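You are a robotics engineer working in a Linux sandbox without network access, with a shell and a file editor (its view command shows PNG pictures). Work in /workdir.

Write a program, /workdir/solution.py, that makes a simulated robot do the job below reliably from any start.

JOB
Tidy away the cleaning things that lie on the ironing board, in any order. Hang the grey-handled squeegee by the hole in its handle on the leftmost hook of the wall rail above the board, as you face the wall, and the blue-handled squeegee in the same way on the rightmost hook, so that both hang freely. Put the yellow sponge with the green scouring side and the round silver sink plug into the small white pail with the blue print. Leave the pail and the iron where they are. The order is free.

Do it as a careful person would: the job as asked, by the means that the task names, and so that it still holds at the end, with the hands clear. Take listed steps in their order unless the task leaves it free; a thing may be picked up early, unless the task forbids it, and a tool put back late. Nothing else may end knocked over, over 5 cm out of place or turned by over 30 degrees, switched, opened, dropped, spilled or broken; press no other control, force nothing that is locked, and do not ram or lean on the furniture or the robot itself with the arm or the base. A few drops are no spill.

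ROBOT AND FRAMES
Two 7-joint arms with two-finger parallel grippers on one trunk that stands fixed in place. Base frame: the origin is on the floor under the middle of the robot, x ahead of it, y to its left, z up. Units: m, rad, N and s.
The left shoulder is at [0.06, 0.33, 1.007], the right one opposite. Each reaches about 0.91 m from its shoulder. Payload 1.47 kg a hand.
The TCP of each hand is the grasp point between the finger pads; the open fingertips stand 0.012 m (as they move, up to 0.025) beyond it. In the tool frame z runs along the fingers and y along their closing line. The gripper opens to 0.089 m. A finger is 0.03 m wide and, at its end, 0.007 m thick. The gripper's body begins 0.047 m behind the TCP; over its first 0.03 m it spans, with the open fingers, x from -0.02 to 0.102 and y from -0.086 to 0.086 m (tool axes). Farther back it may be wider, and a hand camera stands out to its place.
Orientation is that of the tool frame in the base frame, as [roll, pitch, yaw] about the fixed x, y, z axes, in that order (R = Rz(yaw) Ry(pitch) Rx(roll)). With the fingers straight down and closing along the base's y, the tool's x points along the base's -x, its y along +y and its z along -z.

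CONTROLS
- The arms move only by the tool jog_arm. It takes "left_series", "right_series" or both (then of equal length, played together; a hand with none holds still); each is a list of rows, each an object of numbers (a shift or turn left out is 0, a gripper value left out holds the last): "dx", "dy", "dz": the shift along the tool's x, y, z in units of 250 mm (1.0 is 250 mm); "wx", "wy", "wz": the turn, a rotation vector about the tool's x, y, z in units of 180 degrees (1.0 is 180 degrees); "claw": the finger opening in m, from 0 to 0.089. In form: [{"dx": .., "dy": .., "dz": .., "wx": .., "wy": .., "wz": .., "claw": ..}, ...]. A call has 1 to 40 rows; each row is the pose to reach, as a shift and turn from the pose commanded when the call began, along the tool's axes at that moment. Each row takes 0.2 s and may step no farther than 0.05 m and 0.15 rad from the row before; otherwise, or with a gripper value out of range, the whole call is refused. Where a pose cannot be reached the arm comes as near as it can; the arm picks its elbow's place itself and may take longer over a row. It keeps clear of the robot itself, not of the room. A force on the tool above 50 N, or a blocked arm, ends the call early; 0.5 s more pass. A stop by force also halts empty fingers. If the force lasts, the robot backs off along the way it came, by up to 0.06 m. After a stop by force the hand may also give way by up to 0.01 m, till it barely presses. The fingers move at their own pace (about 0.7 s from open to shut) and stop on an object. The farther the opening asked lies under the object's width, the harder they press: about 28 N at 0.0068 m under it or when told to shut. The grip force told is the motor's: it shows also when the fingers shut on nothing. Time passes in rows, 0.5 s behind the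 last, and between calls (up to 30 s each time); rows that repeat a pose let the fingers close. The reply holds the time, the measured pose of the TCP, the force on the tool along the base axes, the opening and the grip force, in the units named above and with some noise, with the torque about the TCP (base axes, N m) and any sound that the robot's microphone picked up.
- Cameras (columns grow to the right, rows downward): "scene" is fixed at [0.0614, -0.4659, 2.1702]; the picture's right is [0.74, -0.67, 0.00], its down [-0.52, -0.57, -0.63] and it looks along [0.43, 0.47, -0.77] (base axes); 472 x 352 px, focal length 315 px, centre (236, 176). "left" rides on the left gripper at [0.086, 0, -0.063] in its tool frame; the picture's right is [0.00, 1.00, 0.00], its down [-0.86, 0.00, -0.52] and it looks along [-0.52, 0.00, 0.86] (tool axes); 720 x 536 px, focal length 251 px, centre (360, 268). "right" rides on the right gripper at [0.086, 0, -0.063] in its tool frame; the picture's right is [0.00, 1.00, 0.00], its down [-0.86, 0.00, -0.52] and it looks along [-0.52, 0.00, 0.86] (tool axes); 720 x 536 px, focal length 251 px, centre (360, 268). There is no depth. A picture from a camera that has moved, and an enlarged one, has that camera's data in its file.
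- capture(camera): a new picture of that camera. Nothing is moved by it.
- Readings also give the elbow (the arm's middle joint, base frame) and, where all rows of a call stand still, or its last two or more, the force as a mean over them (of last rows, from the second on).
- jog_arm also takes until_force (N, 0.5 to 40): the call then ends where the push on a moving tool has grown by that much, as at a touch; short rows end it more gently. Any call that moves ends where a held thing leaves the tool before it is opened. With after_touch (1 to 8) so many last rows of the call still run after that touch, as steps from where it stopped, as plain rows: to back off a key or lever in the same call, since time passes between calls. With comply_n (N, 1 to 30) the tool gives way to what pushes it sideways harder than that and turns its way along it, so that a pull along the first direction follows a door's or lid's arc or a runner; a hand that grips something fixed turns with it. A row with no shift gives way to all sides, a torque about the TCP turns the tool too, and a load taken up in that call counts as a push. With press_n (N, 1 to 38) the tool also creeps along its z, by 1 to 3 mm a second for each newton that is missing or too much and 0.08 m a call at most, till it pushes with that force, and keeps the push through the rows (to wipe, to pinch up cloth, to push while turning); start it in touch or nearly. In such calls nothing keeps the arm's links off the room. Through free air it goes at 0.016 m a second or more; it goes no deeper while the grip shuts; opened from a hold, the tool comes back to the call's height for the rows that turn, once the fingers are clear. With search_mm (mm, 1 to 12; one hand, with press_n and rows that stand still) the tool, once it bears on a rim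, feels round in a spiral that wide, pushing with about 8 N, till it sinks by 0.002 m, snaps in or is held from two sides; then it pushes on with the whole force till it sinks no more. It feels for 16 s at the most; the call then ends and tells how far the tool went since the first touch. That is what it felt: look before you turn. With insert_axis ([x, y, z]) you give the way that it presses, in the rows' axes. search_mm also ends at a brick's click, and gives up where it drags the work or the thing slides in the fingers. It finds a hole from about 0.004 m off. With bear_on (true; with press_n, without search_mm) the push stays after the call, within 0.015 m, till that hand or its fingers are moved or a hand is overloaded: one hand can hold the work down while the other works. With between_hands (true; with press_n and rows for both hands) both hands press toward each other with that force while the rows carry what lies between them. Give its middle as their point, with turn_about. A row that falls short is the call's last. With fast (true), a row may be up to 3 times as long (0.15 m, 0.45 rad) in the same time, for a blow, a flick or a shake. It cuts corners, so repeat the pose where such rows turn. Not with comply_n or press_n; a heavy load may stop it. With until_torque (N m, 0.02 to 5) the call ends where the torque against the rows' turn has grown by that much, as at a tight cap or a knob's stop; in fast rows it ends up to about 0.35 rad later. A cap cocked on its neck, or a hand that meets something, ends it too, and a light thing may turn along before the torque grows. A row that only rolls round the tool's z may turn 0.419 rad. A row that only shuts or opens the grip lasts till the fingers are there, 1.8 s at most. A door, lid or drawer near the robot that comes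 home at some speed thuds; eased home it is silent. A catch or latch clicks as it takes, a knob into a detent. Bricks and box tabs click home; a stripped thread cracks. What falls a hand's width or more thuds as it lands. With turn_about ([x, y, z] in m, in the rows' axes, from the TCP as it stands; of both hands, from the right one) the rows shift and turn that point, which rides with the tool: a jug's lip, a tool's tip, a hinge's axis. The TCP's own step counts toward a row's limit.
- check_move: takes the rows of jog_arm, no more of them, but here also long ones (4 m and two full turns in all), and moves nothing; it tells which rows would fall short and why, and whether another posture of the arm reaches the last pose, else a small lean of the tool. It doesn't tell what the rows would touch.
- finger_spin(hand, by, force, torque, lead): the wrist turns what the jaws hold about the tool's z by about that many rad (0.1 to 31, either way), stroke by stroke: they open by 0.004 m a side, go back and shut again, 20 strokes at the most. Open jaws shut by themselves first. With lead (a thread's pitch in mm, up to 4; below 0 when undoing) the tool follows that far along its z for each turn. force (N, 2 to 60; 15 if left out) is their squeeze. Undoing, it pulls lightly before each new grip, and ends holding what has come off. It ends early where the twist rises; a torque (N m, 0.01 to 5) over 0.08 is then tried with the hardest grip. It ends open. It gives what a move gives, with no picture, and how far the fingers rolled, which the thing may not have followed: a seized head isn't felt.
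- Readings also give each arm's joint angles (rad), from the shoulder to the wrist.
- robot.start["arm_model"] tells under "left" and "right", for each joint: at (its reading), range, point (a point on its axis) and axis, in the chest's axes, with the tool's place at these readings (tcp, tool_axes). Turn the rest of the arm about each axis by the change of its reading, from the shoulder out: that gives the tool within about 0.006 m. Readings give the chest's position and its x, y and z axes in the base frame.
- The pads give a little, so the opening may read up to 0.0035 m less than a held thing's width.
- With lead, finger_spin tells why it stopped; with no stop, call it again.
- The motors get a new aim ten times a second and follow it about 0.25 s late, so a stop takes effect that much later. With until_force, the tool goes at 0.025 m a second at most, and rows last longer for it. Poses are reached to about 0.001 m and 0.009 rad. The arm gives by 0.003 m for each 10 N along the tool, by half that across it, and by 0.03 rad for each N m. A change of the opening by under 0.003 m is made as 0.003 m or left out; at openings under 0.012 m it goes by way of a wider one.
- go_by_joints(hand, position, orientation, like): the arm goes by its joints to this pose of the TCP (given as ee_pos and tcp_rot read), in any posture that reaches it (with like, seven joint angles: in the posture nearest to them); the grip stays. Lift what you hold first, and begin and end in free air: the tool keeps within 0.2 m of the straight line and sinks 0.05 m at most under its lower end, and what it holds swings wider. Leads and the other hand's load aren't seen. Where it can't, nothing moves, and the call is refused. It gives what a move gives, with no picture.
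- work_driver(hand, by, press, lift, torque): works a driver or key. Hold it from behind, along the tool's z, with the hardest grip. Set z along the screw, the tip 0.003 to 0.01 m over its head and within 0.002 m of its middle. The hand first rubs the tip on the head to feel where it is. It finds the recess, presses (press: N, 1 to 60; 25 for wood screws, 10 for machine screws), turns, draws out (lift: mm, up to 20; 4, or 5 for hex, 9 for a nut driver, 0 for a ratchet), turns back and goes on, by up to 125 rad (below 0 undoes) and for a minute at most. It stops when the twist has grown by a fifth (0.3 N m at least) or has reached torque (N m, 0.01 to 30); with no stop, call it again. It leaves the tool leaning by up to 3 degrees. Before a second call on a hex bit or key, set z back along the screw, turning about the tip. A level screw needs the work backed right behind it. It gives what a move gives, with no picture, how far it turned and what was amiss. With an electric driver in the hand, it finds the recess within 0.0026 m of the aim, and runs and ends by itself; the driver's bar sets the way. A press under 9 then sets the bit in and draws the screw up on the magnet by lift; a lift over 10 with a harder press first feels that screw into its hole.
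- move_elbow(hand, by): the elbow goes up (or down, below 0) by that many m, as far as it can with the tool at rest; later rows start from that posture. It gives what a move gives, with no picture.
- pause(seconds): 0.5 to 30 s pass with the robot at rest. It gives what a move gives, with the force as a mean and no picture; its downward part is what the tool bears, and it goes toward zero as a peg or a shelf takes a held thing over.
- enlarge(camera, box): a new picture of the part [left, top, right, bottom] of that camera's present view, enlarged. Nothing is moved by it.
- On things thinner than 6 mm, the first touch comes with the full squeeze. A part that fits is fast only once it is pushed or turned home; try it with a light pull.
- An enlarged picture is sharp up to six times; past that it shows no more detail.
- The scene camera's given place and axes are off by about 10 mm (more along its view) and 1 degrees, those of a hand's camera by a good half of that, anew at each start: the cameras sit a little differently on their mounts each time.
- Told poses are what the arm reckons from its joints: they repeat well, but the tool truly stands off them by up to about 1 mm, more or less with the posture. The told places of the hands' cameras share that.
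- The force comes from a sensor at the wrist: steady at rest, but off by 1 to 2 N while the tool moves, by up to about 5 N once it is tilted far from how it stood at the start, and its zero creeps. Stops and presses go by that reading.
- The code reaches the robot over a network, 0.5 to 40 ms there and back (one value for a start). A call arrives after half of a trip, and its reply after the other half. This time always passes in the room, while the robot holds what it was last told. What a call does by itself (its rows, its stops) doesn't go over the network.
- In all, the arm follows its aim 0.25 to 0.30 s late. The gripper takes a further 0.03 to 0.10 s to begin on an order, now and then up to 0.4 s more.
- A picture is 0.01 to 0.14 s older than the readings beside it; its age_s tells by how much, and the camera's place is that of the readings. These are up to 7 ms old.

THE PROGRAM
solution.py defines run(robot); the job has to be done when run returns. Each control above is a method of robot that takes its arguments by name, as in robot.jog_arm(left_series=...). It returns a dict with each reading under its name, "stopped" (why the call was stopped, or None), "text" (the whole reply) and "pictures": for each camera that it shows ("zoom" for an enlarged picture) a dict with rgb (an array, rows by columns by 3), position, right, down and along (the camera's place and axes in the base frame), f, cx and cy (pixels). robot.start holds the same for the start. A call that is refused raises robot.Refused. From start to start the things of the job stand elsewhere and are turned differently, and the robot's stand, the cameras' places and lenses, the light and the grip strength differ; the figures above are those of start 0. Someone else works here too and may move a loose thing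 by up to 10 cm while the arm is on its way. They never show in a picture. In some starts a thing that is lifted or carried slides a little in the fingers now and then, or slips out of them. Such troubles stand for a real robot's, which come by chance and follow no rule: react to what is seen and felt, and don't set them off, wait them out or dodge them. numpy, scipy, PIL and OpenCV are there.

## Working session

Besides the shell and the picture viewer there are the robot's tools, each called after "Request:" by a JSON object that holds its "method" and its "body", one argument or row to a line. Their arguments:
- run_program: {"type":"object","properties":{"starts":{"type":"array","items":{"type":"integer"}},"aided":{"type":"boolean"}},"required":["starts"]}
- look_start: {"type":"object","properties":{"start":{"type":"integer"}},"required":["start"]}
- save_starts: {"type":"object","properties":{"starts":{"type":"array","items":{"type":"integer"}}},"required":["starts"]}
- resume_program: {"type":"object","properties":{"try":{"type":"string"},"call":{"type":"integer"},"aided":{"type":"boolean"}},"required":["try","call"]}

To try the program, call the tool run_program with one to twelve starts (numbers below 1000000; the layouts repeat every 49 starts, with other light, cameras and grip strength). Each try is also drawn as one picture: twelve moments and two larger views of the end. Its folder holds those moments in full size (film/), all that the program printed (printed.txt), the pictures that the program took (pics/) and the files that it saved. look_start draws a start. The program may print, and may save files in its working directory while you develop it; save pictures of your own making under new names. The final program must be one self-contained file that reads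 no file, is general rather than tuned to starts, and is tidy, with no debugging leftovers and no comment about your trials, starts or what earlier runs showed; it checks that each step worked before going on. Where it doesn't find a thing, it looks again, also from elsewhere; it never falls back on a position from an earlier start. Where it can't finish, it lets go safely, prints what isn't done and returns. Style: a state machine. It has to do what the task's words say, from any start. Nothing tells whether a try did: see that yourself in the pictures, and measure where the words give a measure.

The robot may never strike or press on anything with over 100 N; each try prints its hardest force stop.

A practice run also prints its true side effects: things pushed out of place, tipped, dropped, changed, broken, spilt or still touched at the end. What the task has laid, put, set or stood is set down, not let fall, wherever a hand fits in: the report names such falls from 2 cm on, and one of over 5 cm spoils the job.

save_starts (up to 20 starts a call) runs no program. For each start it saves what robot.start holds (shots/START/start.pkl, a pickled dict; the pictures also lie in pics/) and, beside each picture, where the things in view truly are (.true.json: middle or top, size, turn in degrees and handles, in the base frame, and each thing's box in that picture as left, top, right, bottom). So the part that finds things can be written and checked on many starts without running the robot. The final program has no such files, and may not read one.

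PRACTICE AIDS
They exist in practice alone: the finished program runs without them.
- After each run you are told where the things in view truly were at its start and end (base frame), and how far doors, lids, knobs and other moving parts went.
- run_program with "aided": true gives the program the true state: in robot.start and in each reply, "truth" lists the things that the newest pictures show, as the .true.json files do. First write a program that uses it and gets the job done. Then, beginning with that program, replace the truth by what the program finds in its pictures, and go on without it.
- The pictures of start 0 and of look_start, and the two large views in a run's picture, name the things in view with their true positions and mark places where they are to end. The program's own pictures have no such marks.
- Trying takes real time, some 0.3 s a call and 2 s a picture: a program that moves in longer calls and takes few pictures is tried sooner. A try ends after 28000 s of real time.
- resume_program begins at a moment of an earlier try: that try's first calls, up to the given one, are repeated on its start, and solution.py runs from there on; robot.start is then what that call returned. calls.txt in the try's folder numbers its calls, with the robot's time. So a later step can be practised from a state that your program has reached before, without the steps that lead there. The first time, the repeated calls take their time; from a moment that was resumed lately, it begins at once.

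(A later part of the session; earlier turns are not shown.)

```bash
cd /workdir && ls . parts dev && cat parts/p1_geometry.py parts/p2_arm.py
```

```text
.:
dev
parts
pics
runs
shots
solution.py
start0
view

dev:
aview.py
base1.py
cal0.py
cal1.py
devlib.py
e1.py
e2.py
e3.py
e3_head.py
e4.py
exp_common.py
fakerun.py
grid.py
gview.py
hkprof.py
kin0.py
kin1.py
lib0.py
meas1.py
meas2.py
meas3.py
meas4.py
meas5.py
mk.sh
mont.py
mounts.py
nulltest.py
ortho1.py
reach.py
summ.py
t1.py
t_board.py
t_calsim.py
v2.py

parts:
p1_geometry.py
p2_arm.py
p3_camera.py
p4_outlines.py
p5_shapes.py
p6_motion.py
import collections
import itertools

import cv2
import numpy as np
from scipy.optimize import least_squares
from scipy.spatial.transform import Rotation

X, Y, Z = np.eye(3)
HANDS = ("left", "right")


class Trouble(Exception):
    """A step did not work; the state machine decides what comes next."""


# ---------------------------------------------------------------- geometry

def unit(v):
    v = np.asarray(v, float)
    return v / np.linalg.norm(v, axis=-1, keepdims=True)


def heading(angle):
    return np.array([np.cos(angle), np.sin(angle), 0.0])


def pose(position=(0, 0, 0), axes=None):
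    t = np.eye(4)
    t[:3, 3] = position
    if axes is not None:
        t[:3, :3] = axes
    return t


def turn(vector):
    return pose(axes=Rotation.from_rotvec(vector).as_matrix())


def twist(six):
    """The pose with this shift (first three numbers) and rotation vector (last three); also for many at once."""
    six = np.asarray(six, float)
    t = np.zeros(six.shape[:-1] + (4, 4))
    t[..., :3, :3] = Rotation.from_rotvec(six[..., 3:]).as_matrix()
    t[..., :3, 3], t[..., 3, 3] = six[..., :3], 1
    return t


def untwist(t):
    return np.r_[t[:3, 3], Rotation.from_matrix(t[:3, :3]).as_rotvec()]


def inverse(t):
    return pose(-t[:3, :3].T @ t[:3, 3], t[:3, :3].T)


def apply(t, points):
    return np.asarray(points, float) @ t[:3, :3].T + t[:3, 3]


def axes_from(z, x):
    """Axes with this z, and with x as near to the given x as it can be."""
    z = unit(z)
    x = unit(x - z * np.dot(x, z))
    return np.c_[x, np.cross(z, x), z]


def between(a, b, step, angle_step):
    """Poses from a (left out) to b, no farther apart than the steps."""
    six = untwist(inverse(a) @ b)
    count = int(max(1, np.ceil(np.linalg.norm(six[:3]) / step), np.ceil(np.linalg.norm(six[3:]) / angle_step)))
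    return [a @ twist(six * k / count) for k in range(1, count + 1)]


def level(position, angle):
    """The pose at this position that is turned only about the vertical."""
    return pose(position) @ turn(angle * Z)


def bearing(t):
    return float(np.arctan2(t[1, 0], t[0, 0]))


def ring(radius, height, count=24):
    """A closed, level polygon round the z axis."""
    angles = np.linspace(0, 2 * np.pi, count + 1)
    return np.c_[radius * np.cos(angles), radius * np.sin(angles), np.full(count + 1, height)]


def chain(a, b, radius, count):
    """Balls (x, y, z, radius) in a row from a to b."""
    return np.c_[np.linspace(a, b, count), np.full(count, radius)]


def moved_balls(t, balls):
    return np.c_[apply(t, balls[:, :3]), balls[:, 3]]


class Box:
    def __init__(self, frame, low, high):
        self.to_box = inverse(frame @ pose(np.add(low, high) / 2))
        self.half = np.subtract(high, low) / 2

    def distance(self, points):
        d = np.abs(apply(self.to_box, points)) - self.half
        return np.linalg.norm(np.maximum(d, 0), axis=-1) + np.minimum(d.max(-1), 0)


class Column:
    """An upright cylinder that reaches down to the floor; with an inner radius it is hollow."""

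    def __init__(self, centre, radius, top, inner=None):
        self.centre, self.top = np.array(centre[:2]), top
        self.middle = 0 if inner is None else (radius + inner) / 2
        self.half = radius - self.middle

    def distance(self, points):
        out = np.abs(np.linalg.norm(points[..., :2] - self.centre, axis=-1) - self.middle) - self.half
        up = points[..., 2] - self.top
        return np.hypot(np.maximum(out, 0), np.maximum(up, 0)) + np.minimum(np.maximum(out, up), 0)


class Balls:
    def __init__(self, balls):
        self.centres, self.radii = balls[:, :3], balls[:, 3]

    def distance(self, points):
        square = (points ** 2).sum(-1)[..., None] - 2 * points @ self.centres.T + (self.centres ** 2).sum(-1)
        return (np.sqrt(np.maximum(square, 0)) - self.radii).min(-1)


class Touchable:
    """An obstacle that the hand and its load are meant to come close to: only the arm has to keep off it."""

    def __init__(self, obstacle):
        self.distance = obstacle.distance


# ---------------------------------------------------------------- the arms' shape and kinematics

# Balls that cover the left arm's links with all joints at zero, from the shoulder. The right arm is its mirror image.
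LINK_BALLS = [
    (1, chain([0, -0.085, 0], [0, -0.085, 0.11], 0.056, 3)),
    (1, chain([0, -0.035, 0.14], [0, 0, 0.17], 0.056, 2)),
    (2, chain([0.025, -0.02, 0.23], [0.0525, -0.045, 0.293], 0.055, 2)),
    (3, chain([0.0525, 0.02, 0.293], [0.0525, 0.085, 0.293], 0.054, 2)),
    (3, chain([0.02, 0.078, 0.335], [-0.012, 0.065, 0.375], 0.054, 2)),
    (3, chain([-0.025, 0, 0.37], [-0.025, 0, 0.46], 0.054, 3)),
    (4, chain([-0.025, 0.03, 0.51], [-0.025, 0.065, 0.555], 0.042, 2)),
    (4, chain([-0.025, 0.07, 0.595], [-0.025, 0.07, 0.6355], 0.044, 2)),
    (5, chain([-0.025, -0.02, 0.6355], [-0.025, 0.02, 0.6355], 0.047, 2)),
    (5, chain([-0.063, 0, 0.625], [-0.101, 0, 0.61], 0.051, 2)),
    (5, chain([-0.101, 0, 0.66], [-0.101, 0, 0.715], 0.044, 2)),
]
LINK_MARGIN = 0.025
JOINT_WEIGHTS = np.array([1.4, 1.4, 1.1, 1.0, 0.7, 0.7, 0.35])
STRETCHED = 0.40
BENT = np.array([-9, -9, -9, STRETCHED + 0.3, -9, -9, -9])
SEED_RANGE = np.array([[-2.5, 2.5], [-1.4, 1.4], [-2.5, 2.5], [0.9, 2.0], [-3.1, 3.1], [-1.2, 2.4], [-3.1, 3.1]])
OPEN = 0.089
NO_LOAD = np.zeros((0, 4))
ROBOT_BODY = [Column([0.06, 0.33], 0.07, 0.98), Column([0.06, -0.33], 0.07, 0.98), Column([-0.12, 0], 0.035, 1.55),
              Box(np.eye(4), [-0.2, -0.1, 1.49], [0.04, 0.1, 1.66])]


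def posture_distance(a, b):
    return np.linalg.norm((a - b) * JOINT_WEIGHTS, axis=-1)


def finger_reach(gap):
    """How far the fingertips stand beyond the TCP at this opening."""
    return float(np.interp(gap, [0, 0.02, 0.04, 0.06, 0.075, OPEN], [0.025, 0.025, 0.0238, 0.0208, 0.017, 0.012]))


def hand_balls(gap):
    """Balls that cover the gripper and its camera, in the tool frame."""
    half, tip = gap / 2, finger_reach(gap)
    knuckle = np.array([0, np.interp(gap, [0, 0.06, OPEN], [0.043, 0.066, 0.074]), -0.044 - 0.3 * gap])
    side = np.vstack([
        chain([-0.009, half + 0.003, tip - 0.008], [0.009, half + 0.003, tip - 0.008], 0.008, 2),
        chain([0, half + 0.005, tip - 0.025], [0, half + 0.008, tip - 0.044], 0.014, 2),
        chain(knuckle / 2 + [0, half / 2 + 0.004, tip / 2 - 0.022], knuckle, 0.013, 2),
        chain([0, 0.024, -0.078], [0, 0.012, -0.125], 0.038, 2)])
    return np.vstack([side, side * [1, -1, 1, 1],
                      [[-0.04, 0, -0.105, 0.028], [0.058, 0, -0.11, 0.014], [0.094, 0, -0.078, 0.026]]])


class Kinematics:
    """Forward and inverse kinematics of one arm, for many postures at once."""

    def __init__(self, start, hand):
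        model = start["arm_model"][hand]
        chest = pose(start["chest position"], np.array(start["chest axes"]).T)
        self.rest = np.array(model["at"])
        self.limits = np.array(model["range"])
        self.points = apply(chest, model["point"])
        self.axes = unit(model["axis"]) @ chest[:3, :3].T
        tool_axes = np.array(model["tool_axes"])
        self.tool = chest @ pose(model["tcp"], axes_from(tool_axes[2], tool_axes[0]))
        self.shoulder = self.points[0]
        self.cross = [np.cross(np.eye(3), axis) for axis in self.axes]
        upright = self.links(np.zeros((1, 7)))[0]
        mirror = [1, 1 if hand == "left" else -1, 1, 1]
        self.balls = [(link, moved_balls(inverse(upright[link]) @ pose(self.shoulder), balls * mirror))
                      for link, balls in LINK_BALLS]
        self.ball_link = np.concatenate([np.full(len(balls), link) for link, balls in self.balls])
        self.ball_radius = np.concatenate([balls[:, 3] for _, balls in self.balls])

    def links(self, q):
        """How each link has moved from where it stands at the model's readings."""
        out = np.zeros((len(q), 7, 4, 4))
        step, total = np.tile(np.eye(4), (len(q), 1, 1)), np.eye(4)
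        for i, k in enumerate(self.cross):
            angle = (q[:, i] - self.rest[i])[:, None, None]
            step[:, :3, :3] = np.eye(3) + np.sin(angle) * k + (1 - np.cos(angle)) * (k @ k)
            step[:, :3, 3] = self.points[i] - step[:, :3, :3] @ self.points[i]
            out[:, i] = total = total @ step
        return out

    def tool_pose(self, q):
        return self.links(np.atleast_2d(q))[:, 6] @ self.tool

    def solve(self, targets, q, rounds, margin):
        """Least joint motion from each posture to its target; also tells which ones got there."""
        for left in range(rounds, -1, -1):
            links = self.links(q)
            tool = links[:, 6] @ self.tool
            spin = np.cross(tool[:, :3, :3], targets[..., :3, :3], axis=-2).sum(-1) / 2
            error = np.c_[targets[..., :3, 3] - tool[:, :3, 3], 0.3 * spin]
            miss = np.linalg.norm(error, axis=1)
            if not left or miss.max() < 2e-4:
                break
            axes = np.einsum("nijk,ik->nij", links[:, :, :3, :3], self.axes)
            points = np.einsum("nijk,ik->nij", links[:, :, :3, :3], self.points) + links[:, :, :3, 3]
            jacobian = np.concatenate([np.cross(axes, tool[:, None, :3, 3] - points), 0.3 * axes], 2)
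            square = jacobian.transpose(0, 2, 1) @ jacobian + 2e-4 * np.eye(6)
            step = (jacobian @ np.linalg.solve(square, error[..., None]))[..., 0]
            step /= np.maximum(1, np.abs(step).max(1) / 0.5)[:, None]
            q = np.clip(q + step, self.limits[:, 0] + margin, self.limits[:, 1] - margin)
        aligned = (tool[:, :3, :3] * targets[..., :3, :3]).sum((1, 2)) > 2
        return q, (miss < 1e-3) & aligned

    def link_points(self, links):
        return np.concatenate([balls[:, :3] @ links[:, link, :3, :3].transpose(0, 2, 1) + links[:, link, None, :3, 3]
                               for link, balls in self.balls], 1)

    def body(self, q, tool_balls):
        """All the balls of the arm, the hand and its load in one posture."""
        links = self.links(np.atleast_2d(q))
        return np.vstack([np.c_[self.link_points(links)[0], self.ball_radius],
                          moved_balls(links[0, 6] @ self.tool, tool_balls)])

    def clearance(self, q, tool_balls, obstacles):
        """The room that is left round arm, hand and load in each posture."""
        links = self.links(q)
        tool = links[:, 6] @ self.tool
        arm = self.link_points(links)
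        hand = tool_balls[:, :3] @ tool[:, :3, :3].transpose(0, 2, 1) + tool[:, None, :3, 3]
        points = np.concatenate([arm, hand], 1)
        radius = np.r_[self.ball_radius + LINK_MARGIN, tool_balls[:, 3]]
        room = np.full(len(q), 1.0)
        for obstacle in obstacles:
            count = len(self.ball_radius) if isinstance(obstacle, Touchable) else len(radius)
            room = np.minimum(room, (obstacle.distance(points[:, :count]) - radius[:count]).min(1))
        outer = np.r_[self.ball_link >= 3, np.ones(len(tool_balls), bool)]
        for part in ROBOT_BODY:
            room = np.minimum(room, (part.distance(points[:, outer]) - radius[outer]).min(1))
        for near, far in ((self.ball_link <= 3, np.r_[self.ball_link < 0, np.ones(len(tool_balls), bool)]),
                          (self.ball_link <= 1, np.r_[self.ball_link >= 4, np.zeros(len(tool_balls), bool)])):
            a, b = arm[:, near], points[:, far]
            square = (a ** 2).sum(-1)[:, :, None] - 2 * a @ b.transpose(0, 2, 1) + (b ** 2).sum(-1)[:, None]
            gaps = np.sqrt(np.maximum(square, 0)) - self.ball_radius[near, None] - radius[far]
            room = np.minimum(room, gaps.min((1, 2)) - 0.01)
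        return room

    def slack(self, q):
        """How far each posture is from the joints' ends and from a stretched elbow."""
        ends = np.minimum(q - self.limits[:, 0], self.limits[:, 1] - q).min(-1)
        return np.minimum(ends, q[..., 3] - STRETCHED)
```

```bash
cd /workdir && cat parts/p3_camera.py parts/p4_outlines.py parts/p5_shapes.py
```

```text
# ---------------------------------------------------------------- cameras

class View:
    """A picture with its camera.

    `mount` corrects the told pose of the camera, in its own axes; `white` holds the shades in which it sees grey.
    """

    def __init__(self, picture, mount, white):
        self.rgb, self.white = picture["rgb"], white
        self.told = pose(picture["position"], axes_from(picture["along"], np.asarray(picture["right"], float)))
        self.f, self.centre = picture["f"], np.array([picture["cx"], picture["cy"]], float)
        self.size = np.array(self.rgb.shape[1::-1])
        self.clear = np.ones(self.rgb.shape[:2], np.uint8)
        self.blurred = {}
        self.remount(mount)

    def remount(self, mount):
        self.pose = self.told @ twist(mount)
        self.eye = self.pose[:3, 3]
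        return self

    def depth(self, points):
        return (points - self.eye) @ self.pose[:3, 2]

    def project(self, points):
        local = (np.asarray(points) - self.eye) @ self.pose[:3, :3]
        return self.centre + self.f * local[..., :2] / np.maximum(local[..., 2:], 1e-4)

    def rays(self, pixels):
        flat = (np.asarray(pixels, float) - self.centre) / self.f
        return unit(np.concatenate([flat, np.ones_like(flat[..., :1])], -1) @ self.pose[:3, :3].T)

    def on_plane(self, pixels, height):
        rays = self.rays(pixels)
        return self.eye + rays * ((height - self.eye[2]) / rays[..., 2:])

    def hide(self, balls):
        """Marks what lies behind these balls as unseen."""
        for ball in balls[self.depth(balls[:, :3]) > balls[:, 3]]:
            ray = axes_from(ball[:3] - self.eye, self.pose[:3, 1])
            pixels = self.project(ball[:3] + ring(ball[3] + 0.002, 0, 12) @ ray.T)
            cv2.fillConvexPoly(self.clear, np.clip(pixels, -2e4, 2e4).astype(np.int32), 0)
        return self

    def sample(self, image, pixels, border=cv2.BORDER_REPLICATE):
        grid = (np.clip(pixels, -10, 1e4) - 0.5).astype(np.float32).reshape(-1, *pixels.shape[-2:])
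        values = cv2.remap(image, grid, None, cv2.INTER_LINEAR, borderMode=border)
        return values.reshape(pixels.shape[:-1] + image.shape[2:])

    def sees(self, pixels):
        return self.sample(self.clear, pixels, cv2.BORDER_CONSTANT) > 0

    def shades(self, sigma):
        """The logarithm of the blurred colours: its steps do not depend on the brightness of the light."""
        level = int(np.clip(round(2 * np.log2(sigma)), -2, 8))
        if level not in self.blurred:
            self.blurred[level] = np.log(blur(self.rgb.astype(np.float32), 2 ** (level / 2)) + 12)
        return self.blurred[level]


def plane_grid(frame, low, high, cell):
    """Points of the frame's xy plane; rows run along its x and columns along its y."""
    x, y = np.meshgrid(np.arange(low[0], high[0], cell), np.arange(low[1], high[1], cell), indexing="ij")
    return apply(frame, np.stack([x, y, np.zeros_like(x)], -1))


def blur(image, sigma):
    return cv2.GaussianBlur(image, (0, 0), sigma)


def peak(scores):
    """Row and column of the best score, to a fraction of a cell; None where it lies on the border."""
    i, j = np.unravel_index(scores.argmax(), scores.shape)
    if not (0 < i < scores.shape[0] - 1 and 0 < j < scores.shape[1] - 1):
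        return None
    return np.array([k + (a - c) / min(2 * (a + c - 2 * b), -1e-9)
                     for k, (a, b, c) in ((i, scores[i - 1:i + 2, j]), (j, scores[i, j - 1:j + 2]))])


def fabric_matches(views, patch_frame, search):
    """Pixels at which pairs of views show the same speck of the board's cover."""
    cell, half = 0.001, 16
    grid = plane_grid(patch_frame, [-0.19, -0.22], [0.19, 0.22], cell)
    maps = []
    for view in views:
        pixels = view.project(grid)
        flat = view.sample(view.shades(0.5).mean(-1), pixels)
        maps.append(np.clip(blur(flat, 0.8) - blur(flat, 3), -0.035, 0.035) * view.sees(pixels))
    spots = list(itertools.product(*(range(half + search, cells - half - search, 24) for cells in grid.shape[:2])))
    matches = []
    for a, b in itertools.combinations(range(len(views)), 2):
        found = []
        for i, j in spots:
            patch = maps[a][i - half:i + half + 1, j - half:j + half + 1]
            if patch.std() < 1e-3 or (patch == 0).any() or (np.abs(patch) > 0.0349).mean() > 0.05:
                continue
            reach = half + search
            scores = cv2.matchTemplate(maps[b][i - reach:i + reach + 1, j - reach:j + reach + 1], patch,
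                                       cv2.TM_CCOEFF_NORMED)
            best = peak(scores)
            if best is not None and scores.max() > 0.5:
                found.append([grid[i, j], grid[i, j] + patch_frame[:3, :2] @ (best - search) * cell])
        if found:
            found = np.array(found)
            matches.append((a, b, views[a].project(found[:, 0]), views[b].project(found[:, 1])))
    return matches


# ---------------------------------------------------------------- finding a known shape by its edges

class Outline:
    """The edges of a thing in its own frame, given as (corners, bulge, weight) for each line.

    A line with a bulge runs inside a rounded part, whose silhouette is seen that far to its right.
    """

    def __init__(self, step, *lines):
        points, tangents, bulges, weights = [], [], [], []
        for corners, bulge, weight in lines:
            corners = np.asarray(corners, float)
            runs = np.diff(corners, axis=0)
            along = np.r_[0, np.cumsum(np.linalg.norm(runs, axis=1))]
            count = max(int(along[-1] / step), len(runs))
            at = (np.arange(count) + 0.5) * along[-1] / count
            points.append(np.stack([np.interp(at, along, column) for column in corners.T], 1))
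            tangents.append(unit(runs)[np.searchsorted(along, at) - 1])
            bulges.append(np.full(count, bulge))
            weights.append(np.full(count, weight / count))
        self.points, self.tangents = np.vstack(points), np.vstack(tangents)
        self.bulges, self.weights = np.concatenate(bulges), np.concatenate(weights)
        self.weights /= self.weights.sum()

    def edges(self, view, frames, width):
        """For each pose and point: how surely the picture has an edge there (0 to 1), and whether it is in view."""
        axes = frames[:, :3, :3].transpose(0, 2, 1)
        points = self.points @ axes + frames[:, None, :3, 3]
        side = unit(np.cross(points - view.eye, self.tangents @ axes))
        scale = view.f / max(np.median(view.depth(points[0])), 0.05)
        width = max(width, 0.8 / scale)
        image = view.shades(0.6 * width * scale)
        outer, inner = (view.project(points + side * (self.bulges[:, None] + offset)) for offset in (width, -width))
        step = np.linalg.norm(view.sample(image, outer) - view.sample(image, inner), axis=-1)
        return step / (step + EDGE_STEP), view.sees(outer) & view.sees(inner)

    def score(self, views, frames, width):
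        sure, seen = np.array([self.edges(view, frames, width) for view in views]).transpose(1, 0, 2, 3)
        share = seen / np.maximum(seen.sum(0), 1)
        return ((sure * share).sum(0) + UNSEEN_EDGE * ~seen.any(0)) @ self.weights

    def fit(self, views, frame, spread, finest, rounds=14):
        """The pose near the frame that fits the pictures best; spread tells how far each of its six numbers may be off."""
        random = np.random.default_rng(0)
        spread = np.asarray(spread, float)
        widths = np.geomspace(max(0.6 * spread[:3].max(), finest), finest, rounds - 4)
        mean, cover = np.zeros(6), np.eye(6)
        for width in np.r_[widths, [finest] * 4]:
            trials = mean + random.normal(size=(180, 6)) @ np.linalg.cholesky(cover + 1e-9 * np.eye(6)).T
            trials[0] = mean
            scores = self.score(views, frame @ twist(trials * spread), width) - 0.002 * (trials ** 2).sum(1)
            best = trials[np.argsort(-scores)[:18]]
            mean, cover = best.mean(0), 0.25 * cover + 0.9 * np.cov(best.T)
        return frame @ twist(mean * spread)

    def quality(self, views, frame, width):
        """By how much the edges stand out at this pose above those at poses beside it."""
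        shifts = np.vstack([np.zeros(3), np.random.default_rng(0).normal(size=(24, 3)) * 6 * width])
        scores = self.score(views, np.array([pose(shift) @ frame for shift in shifts]), width)
        return scores[0] - np.median(scores[1:])

    def seek(self, views, frame, low, high, cell, angles, count, normal=Z):
        """Likely poses, the best first, within this part of the frame's plane and turned by one of the angles."""
        flat = self.points + self.bulges[:, None] * unit(np.cross(self.tangents, normal) + 1e-9)
        rim = int(np.linalg.norm(flat[:, :2], axis=1).max() / cell) + 2
        height = self.weights @ flat[:, 2]
        grid = plane_grid(frame @ pose(height * Z), np.subtract(low, rim * cell), np.add(high, rim * cell), cell)
        maps = edge_maps(views, grid, cell)
        rows, columns = np.subtract(grid.shape[:2], 2 * rim)
        scores = np.zeros((len(angles), rows, columns), np.float32)
        for total, angle in zip(scores, angles):
            cells = np.round(apply(turn(angle * Z), flat)[:, :2] / cell).astype(int) + rim
            runs = np.round((np.arctan2(self.tangents[:, 1], self.tangents[:, 0]) + angle) / np.pi * 8).astype(int) % 8
            for (i, j), run, weight in zip(cells, runs, self.weights):
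                total += np.float32(weight) * maps[run, i:i + rows, j:j + columns]
        found = []
        for _ in range(count):
            k, i, j = np.unravel_index(scores.argmax(), scores.shape)
            found.append((scores[k, i, j], frame @ level([low[0] + i * cell, low[1] + j * cell, 0], angles[k])))
            alike = np.cos(np.asarray(angles) - angles[k]) > 0.9
            scores[alike, max(i - 6, 0):i + 7, max(j - 6, 0):j + 7] = -1
        return found


EDGE_STEP = 0.15
UNSEEN_EDGE = 0.2


def edge_maps(views, grid, cell):
    """For eight directions: how surely an edge runs that way at each point of the grid."""
    total, weights = np.zeros((8,) + grid.shape[:2], np.float32), np.full(grid.shape[:2], 1e-3, np.float32)
    for view in views:
        pixels = view.project(grid)
        distance = np.linalg.norm(grid - view.eye, axis=-1)
        seen = cv2.erode(view.sees(pixels).astype(np.uint8), np.ones((3, 3)))
        if not seen.any():
            continue
        flat = view.sample(view.shades(0.45 * cell * view.f / np.median(distance[seen > 0])), pixels)
        down, across = (cv2.Sobel(flat, -1, dx, dy) / 4 for dx, dy in ((0, 1), (1, 0)))
        steps = np.array([np.linalg.norm(across * np.cos(a) - down * np.sin(a), axis=-1)
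                          for a in np.arange(8) * np.pi / 8])
        sure = steps / (steps + EDGE_STEP)
        weight = (seen / distance ** 2).astype(np.float32)
        total += weight * (sure - 0.7 * np.roll(sure, 4, 0))
        weights += weight
    return total / weights


# ---------------------------------------------------------------- the shapes of the things

def mirrored(half):
    """A line and its mirror image across the x axis, joined."""
    half = np.array(half, float)
    return np.vstack([half * [1, -1, 1], half[::-1]])


# The board's frame: on its top, at the middle of its square end; x points to the wall and y to the left.
BOARD_HEIGHT_GUESS = 0.88
BOARD_ALONG = np.array([0, 0.008, 0.03, 0.72, 0.80, 0.90, 1.0, 1.08, 1.107, 1.117])
BOARD_HALF_WIDTH = np.array([0.16, 0.181, 0.189, 0.189, 0.175, 0.136, 0.093, 0.058, 0.04, 0.015])
BOARD = Outline(0.02, (np.c_[np.r_[BOARD_HALF_WIDTH, -BOARD_HALF_WIDTH[::-1], BOARD_HALF_WIDTH[0]],
                             -np.r_[BOARD_ALONG, BOARD_ALONG[::-1], 0], np.full(21, -0.004)], 0, 1))

# A squeegee's frame: in the middle of its hole; x points away from the blade and z along the hole.
SQUEEGEE_HEIGHT = 0.014
HANDLE_EDGE = mirrored([[-0.108, 0.005, -0.002], [-0.08, 0.0058, -0.001], [-0.06, 0.0065, 0], [-0.04, 0.0066, 0],
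                        [-0.02, 0.0062, 0], [0.0, 0.0054, 0], [0.003, 0.0049, 0], [0.0053, 0.0034, 0], [0.0066, 0.0012, 0]])
HOLE_RIM = ring(0.0043, 0.009, 12)
BLADE_EDGES = [(np.array(line) * [1, side, 1], 0, weight) for side in (1, -1) for line, weight in (
    ([[-0.168, 0, -0.007], [-0.168, 0.123, -0.007]], 1), ([[-0.1465, 0, -0.003], [-0.1465, 0.123, -0.003]], 1),
    ([[-0.1305, 0.03, -0.01], [-0.1305, 0.123, -0.01]], 0.4), ([[-0.166, 0.123, -0.007], [-0.136, 0.123, -0.005]], 0.7))]
SQUEEGEE = Outline(0.007, (HANDLE_EDGE, 0.008, 3), (HOLE_RIM, 0, 0.8), *BLADE_EDGES)

HANDLE = Outline(0.002, (HANDLE_EDGE[1:-1], 0.008, 3), (HANDLE_EDGE[5:-5], 0.008, 1), (HOLE_RIM, 0, 1.2))

# Plug, sponge and pail have their frames under their middles.
PLUG_HEIGHT = 0.027
PLUG = Outline(0.005, (ring(0.0332, 0.005), 0, 3), (ring(0.006, 0.022, 12), 0.004, 1))
PAIL_RADIUS, PAIL_HEIGHT, PAIL_FLOOR = 0.081, 0.115, 0.004
PAIL = Outline(0.006, (ring(PAIL_RADIUS, PAIL_HEIGHT), 0, 1))
SPONGE_SIZES = [(0.095, 0.065, 0.032), (0.095, 0.032, 0.065), (0.065, 0.032, 0.095)]
SPONGE_TOPS = [Outline(0.005, (np.array([[1, 1, 2], [-1, 1, 2], [-1, -1, 2], [1, -1, 2], [1, 1, 2]]) * size / 2
                               - 0.002 * Z, 0, 1)) for size in SPONGE_SIZES]

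# A hook's frame: in the middle of its bow; x points to the wall and y to the left. The rail's is its leftmost hook's.
HOOK_COUNT, HOOK_SPACING, WALL_BEHIND_HOOK = 6, 0.1, 0.07
RAIL_LENGTH = (HOOK_COUNT - 1) * HOOK_SPACING
HOOK_WIRE = np.array([[-0.015, 0, 0.0173], [-0.0148, 0, 0.005], [-0.0127, 0, 0.0005], [-0.008, 0, -0.0017],
                      [0.007, 0, -0.0017], [0.0118, 0, 0.0005], [0.0138, 0, 0.005], [0.0138, 0, 0.046]])
HOOK_TIP = HOOK_WIRE[0]
BAR = np.array([[0.023, 0.04, 0.054], [0.023, -RAIL_LENGTH - 0.04, 0.054]])


def wire(corners, radius, weight):
    return [(corners, radius, weight / 2), (corners[::-1], radius, weight / 2)]


HOOK = Outline(0.0015, *wire(HOOK_WIRE[:4], 0.0017, 3), *wire(HOOK_WIRE[3:], 0.0017, 3),
               (HOOK_TIP + np.outer([-0.001, 0.001], Y), 0, 0.6))
RAIL = Outline(0.012, *wire(BAR, 0.006, 2),
               *(line for k in range(HOOK_COUNT) for line in wire(HOOK_WIRE - k * HOOK_SPACING * Y, 0.0017, 1)))
```

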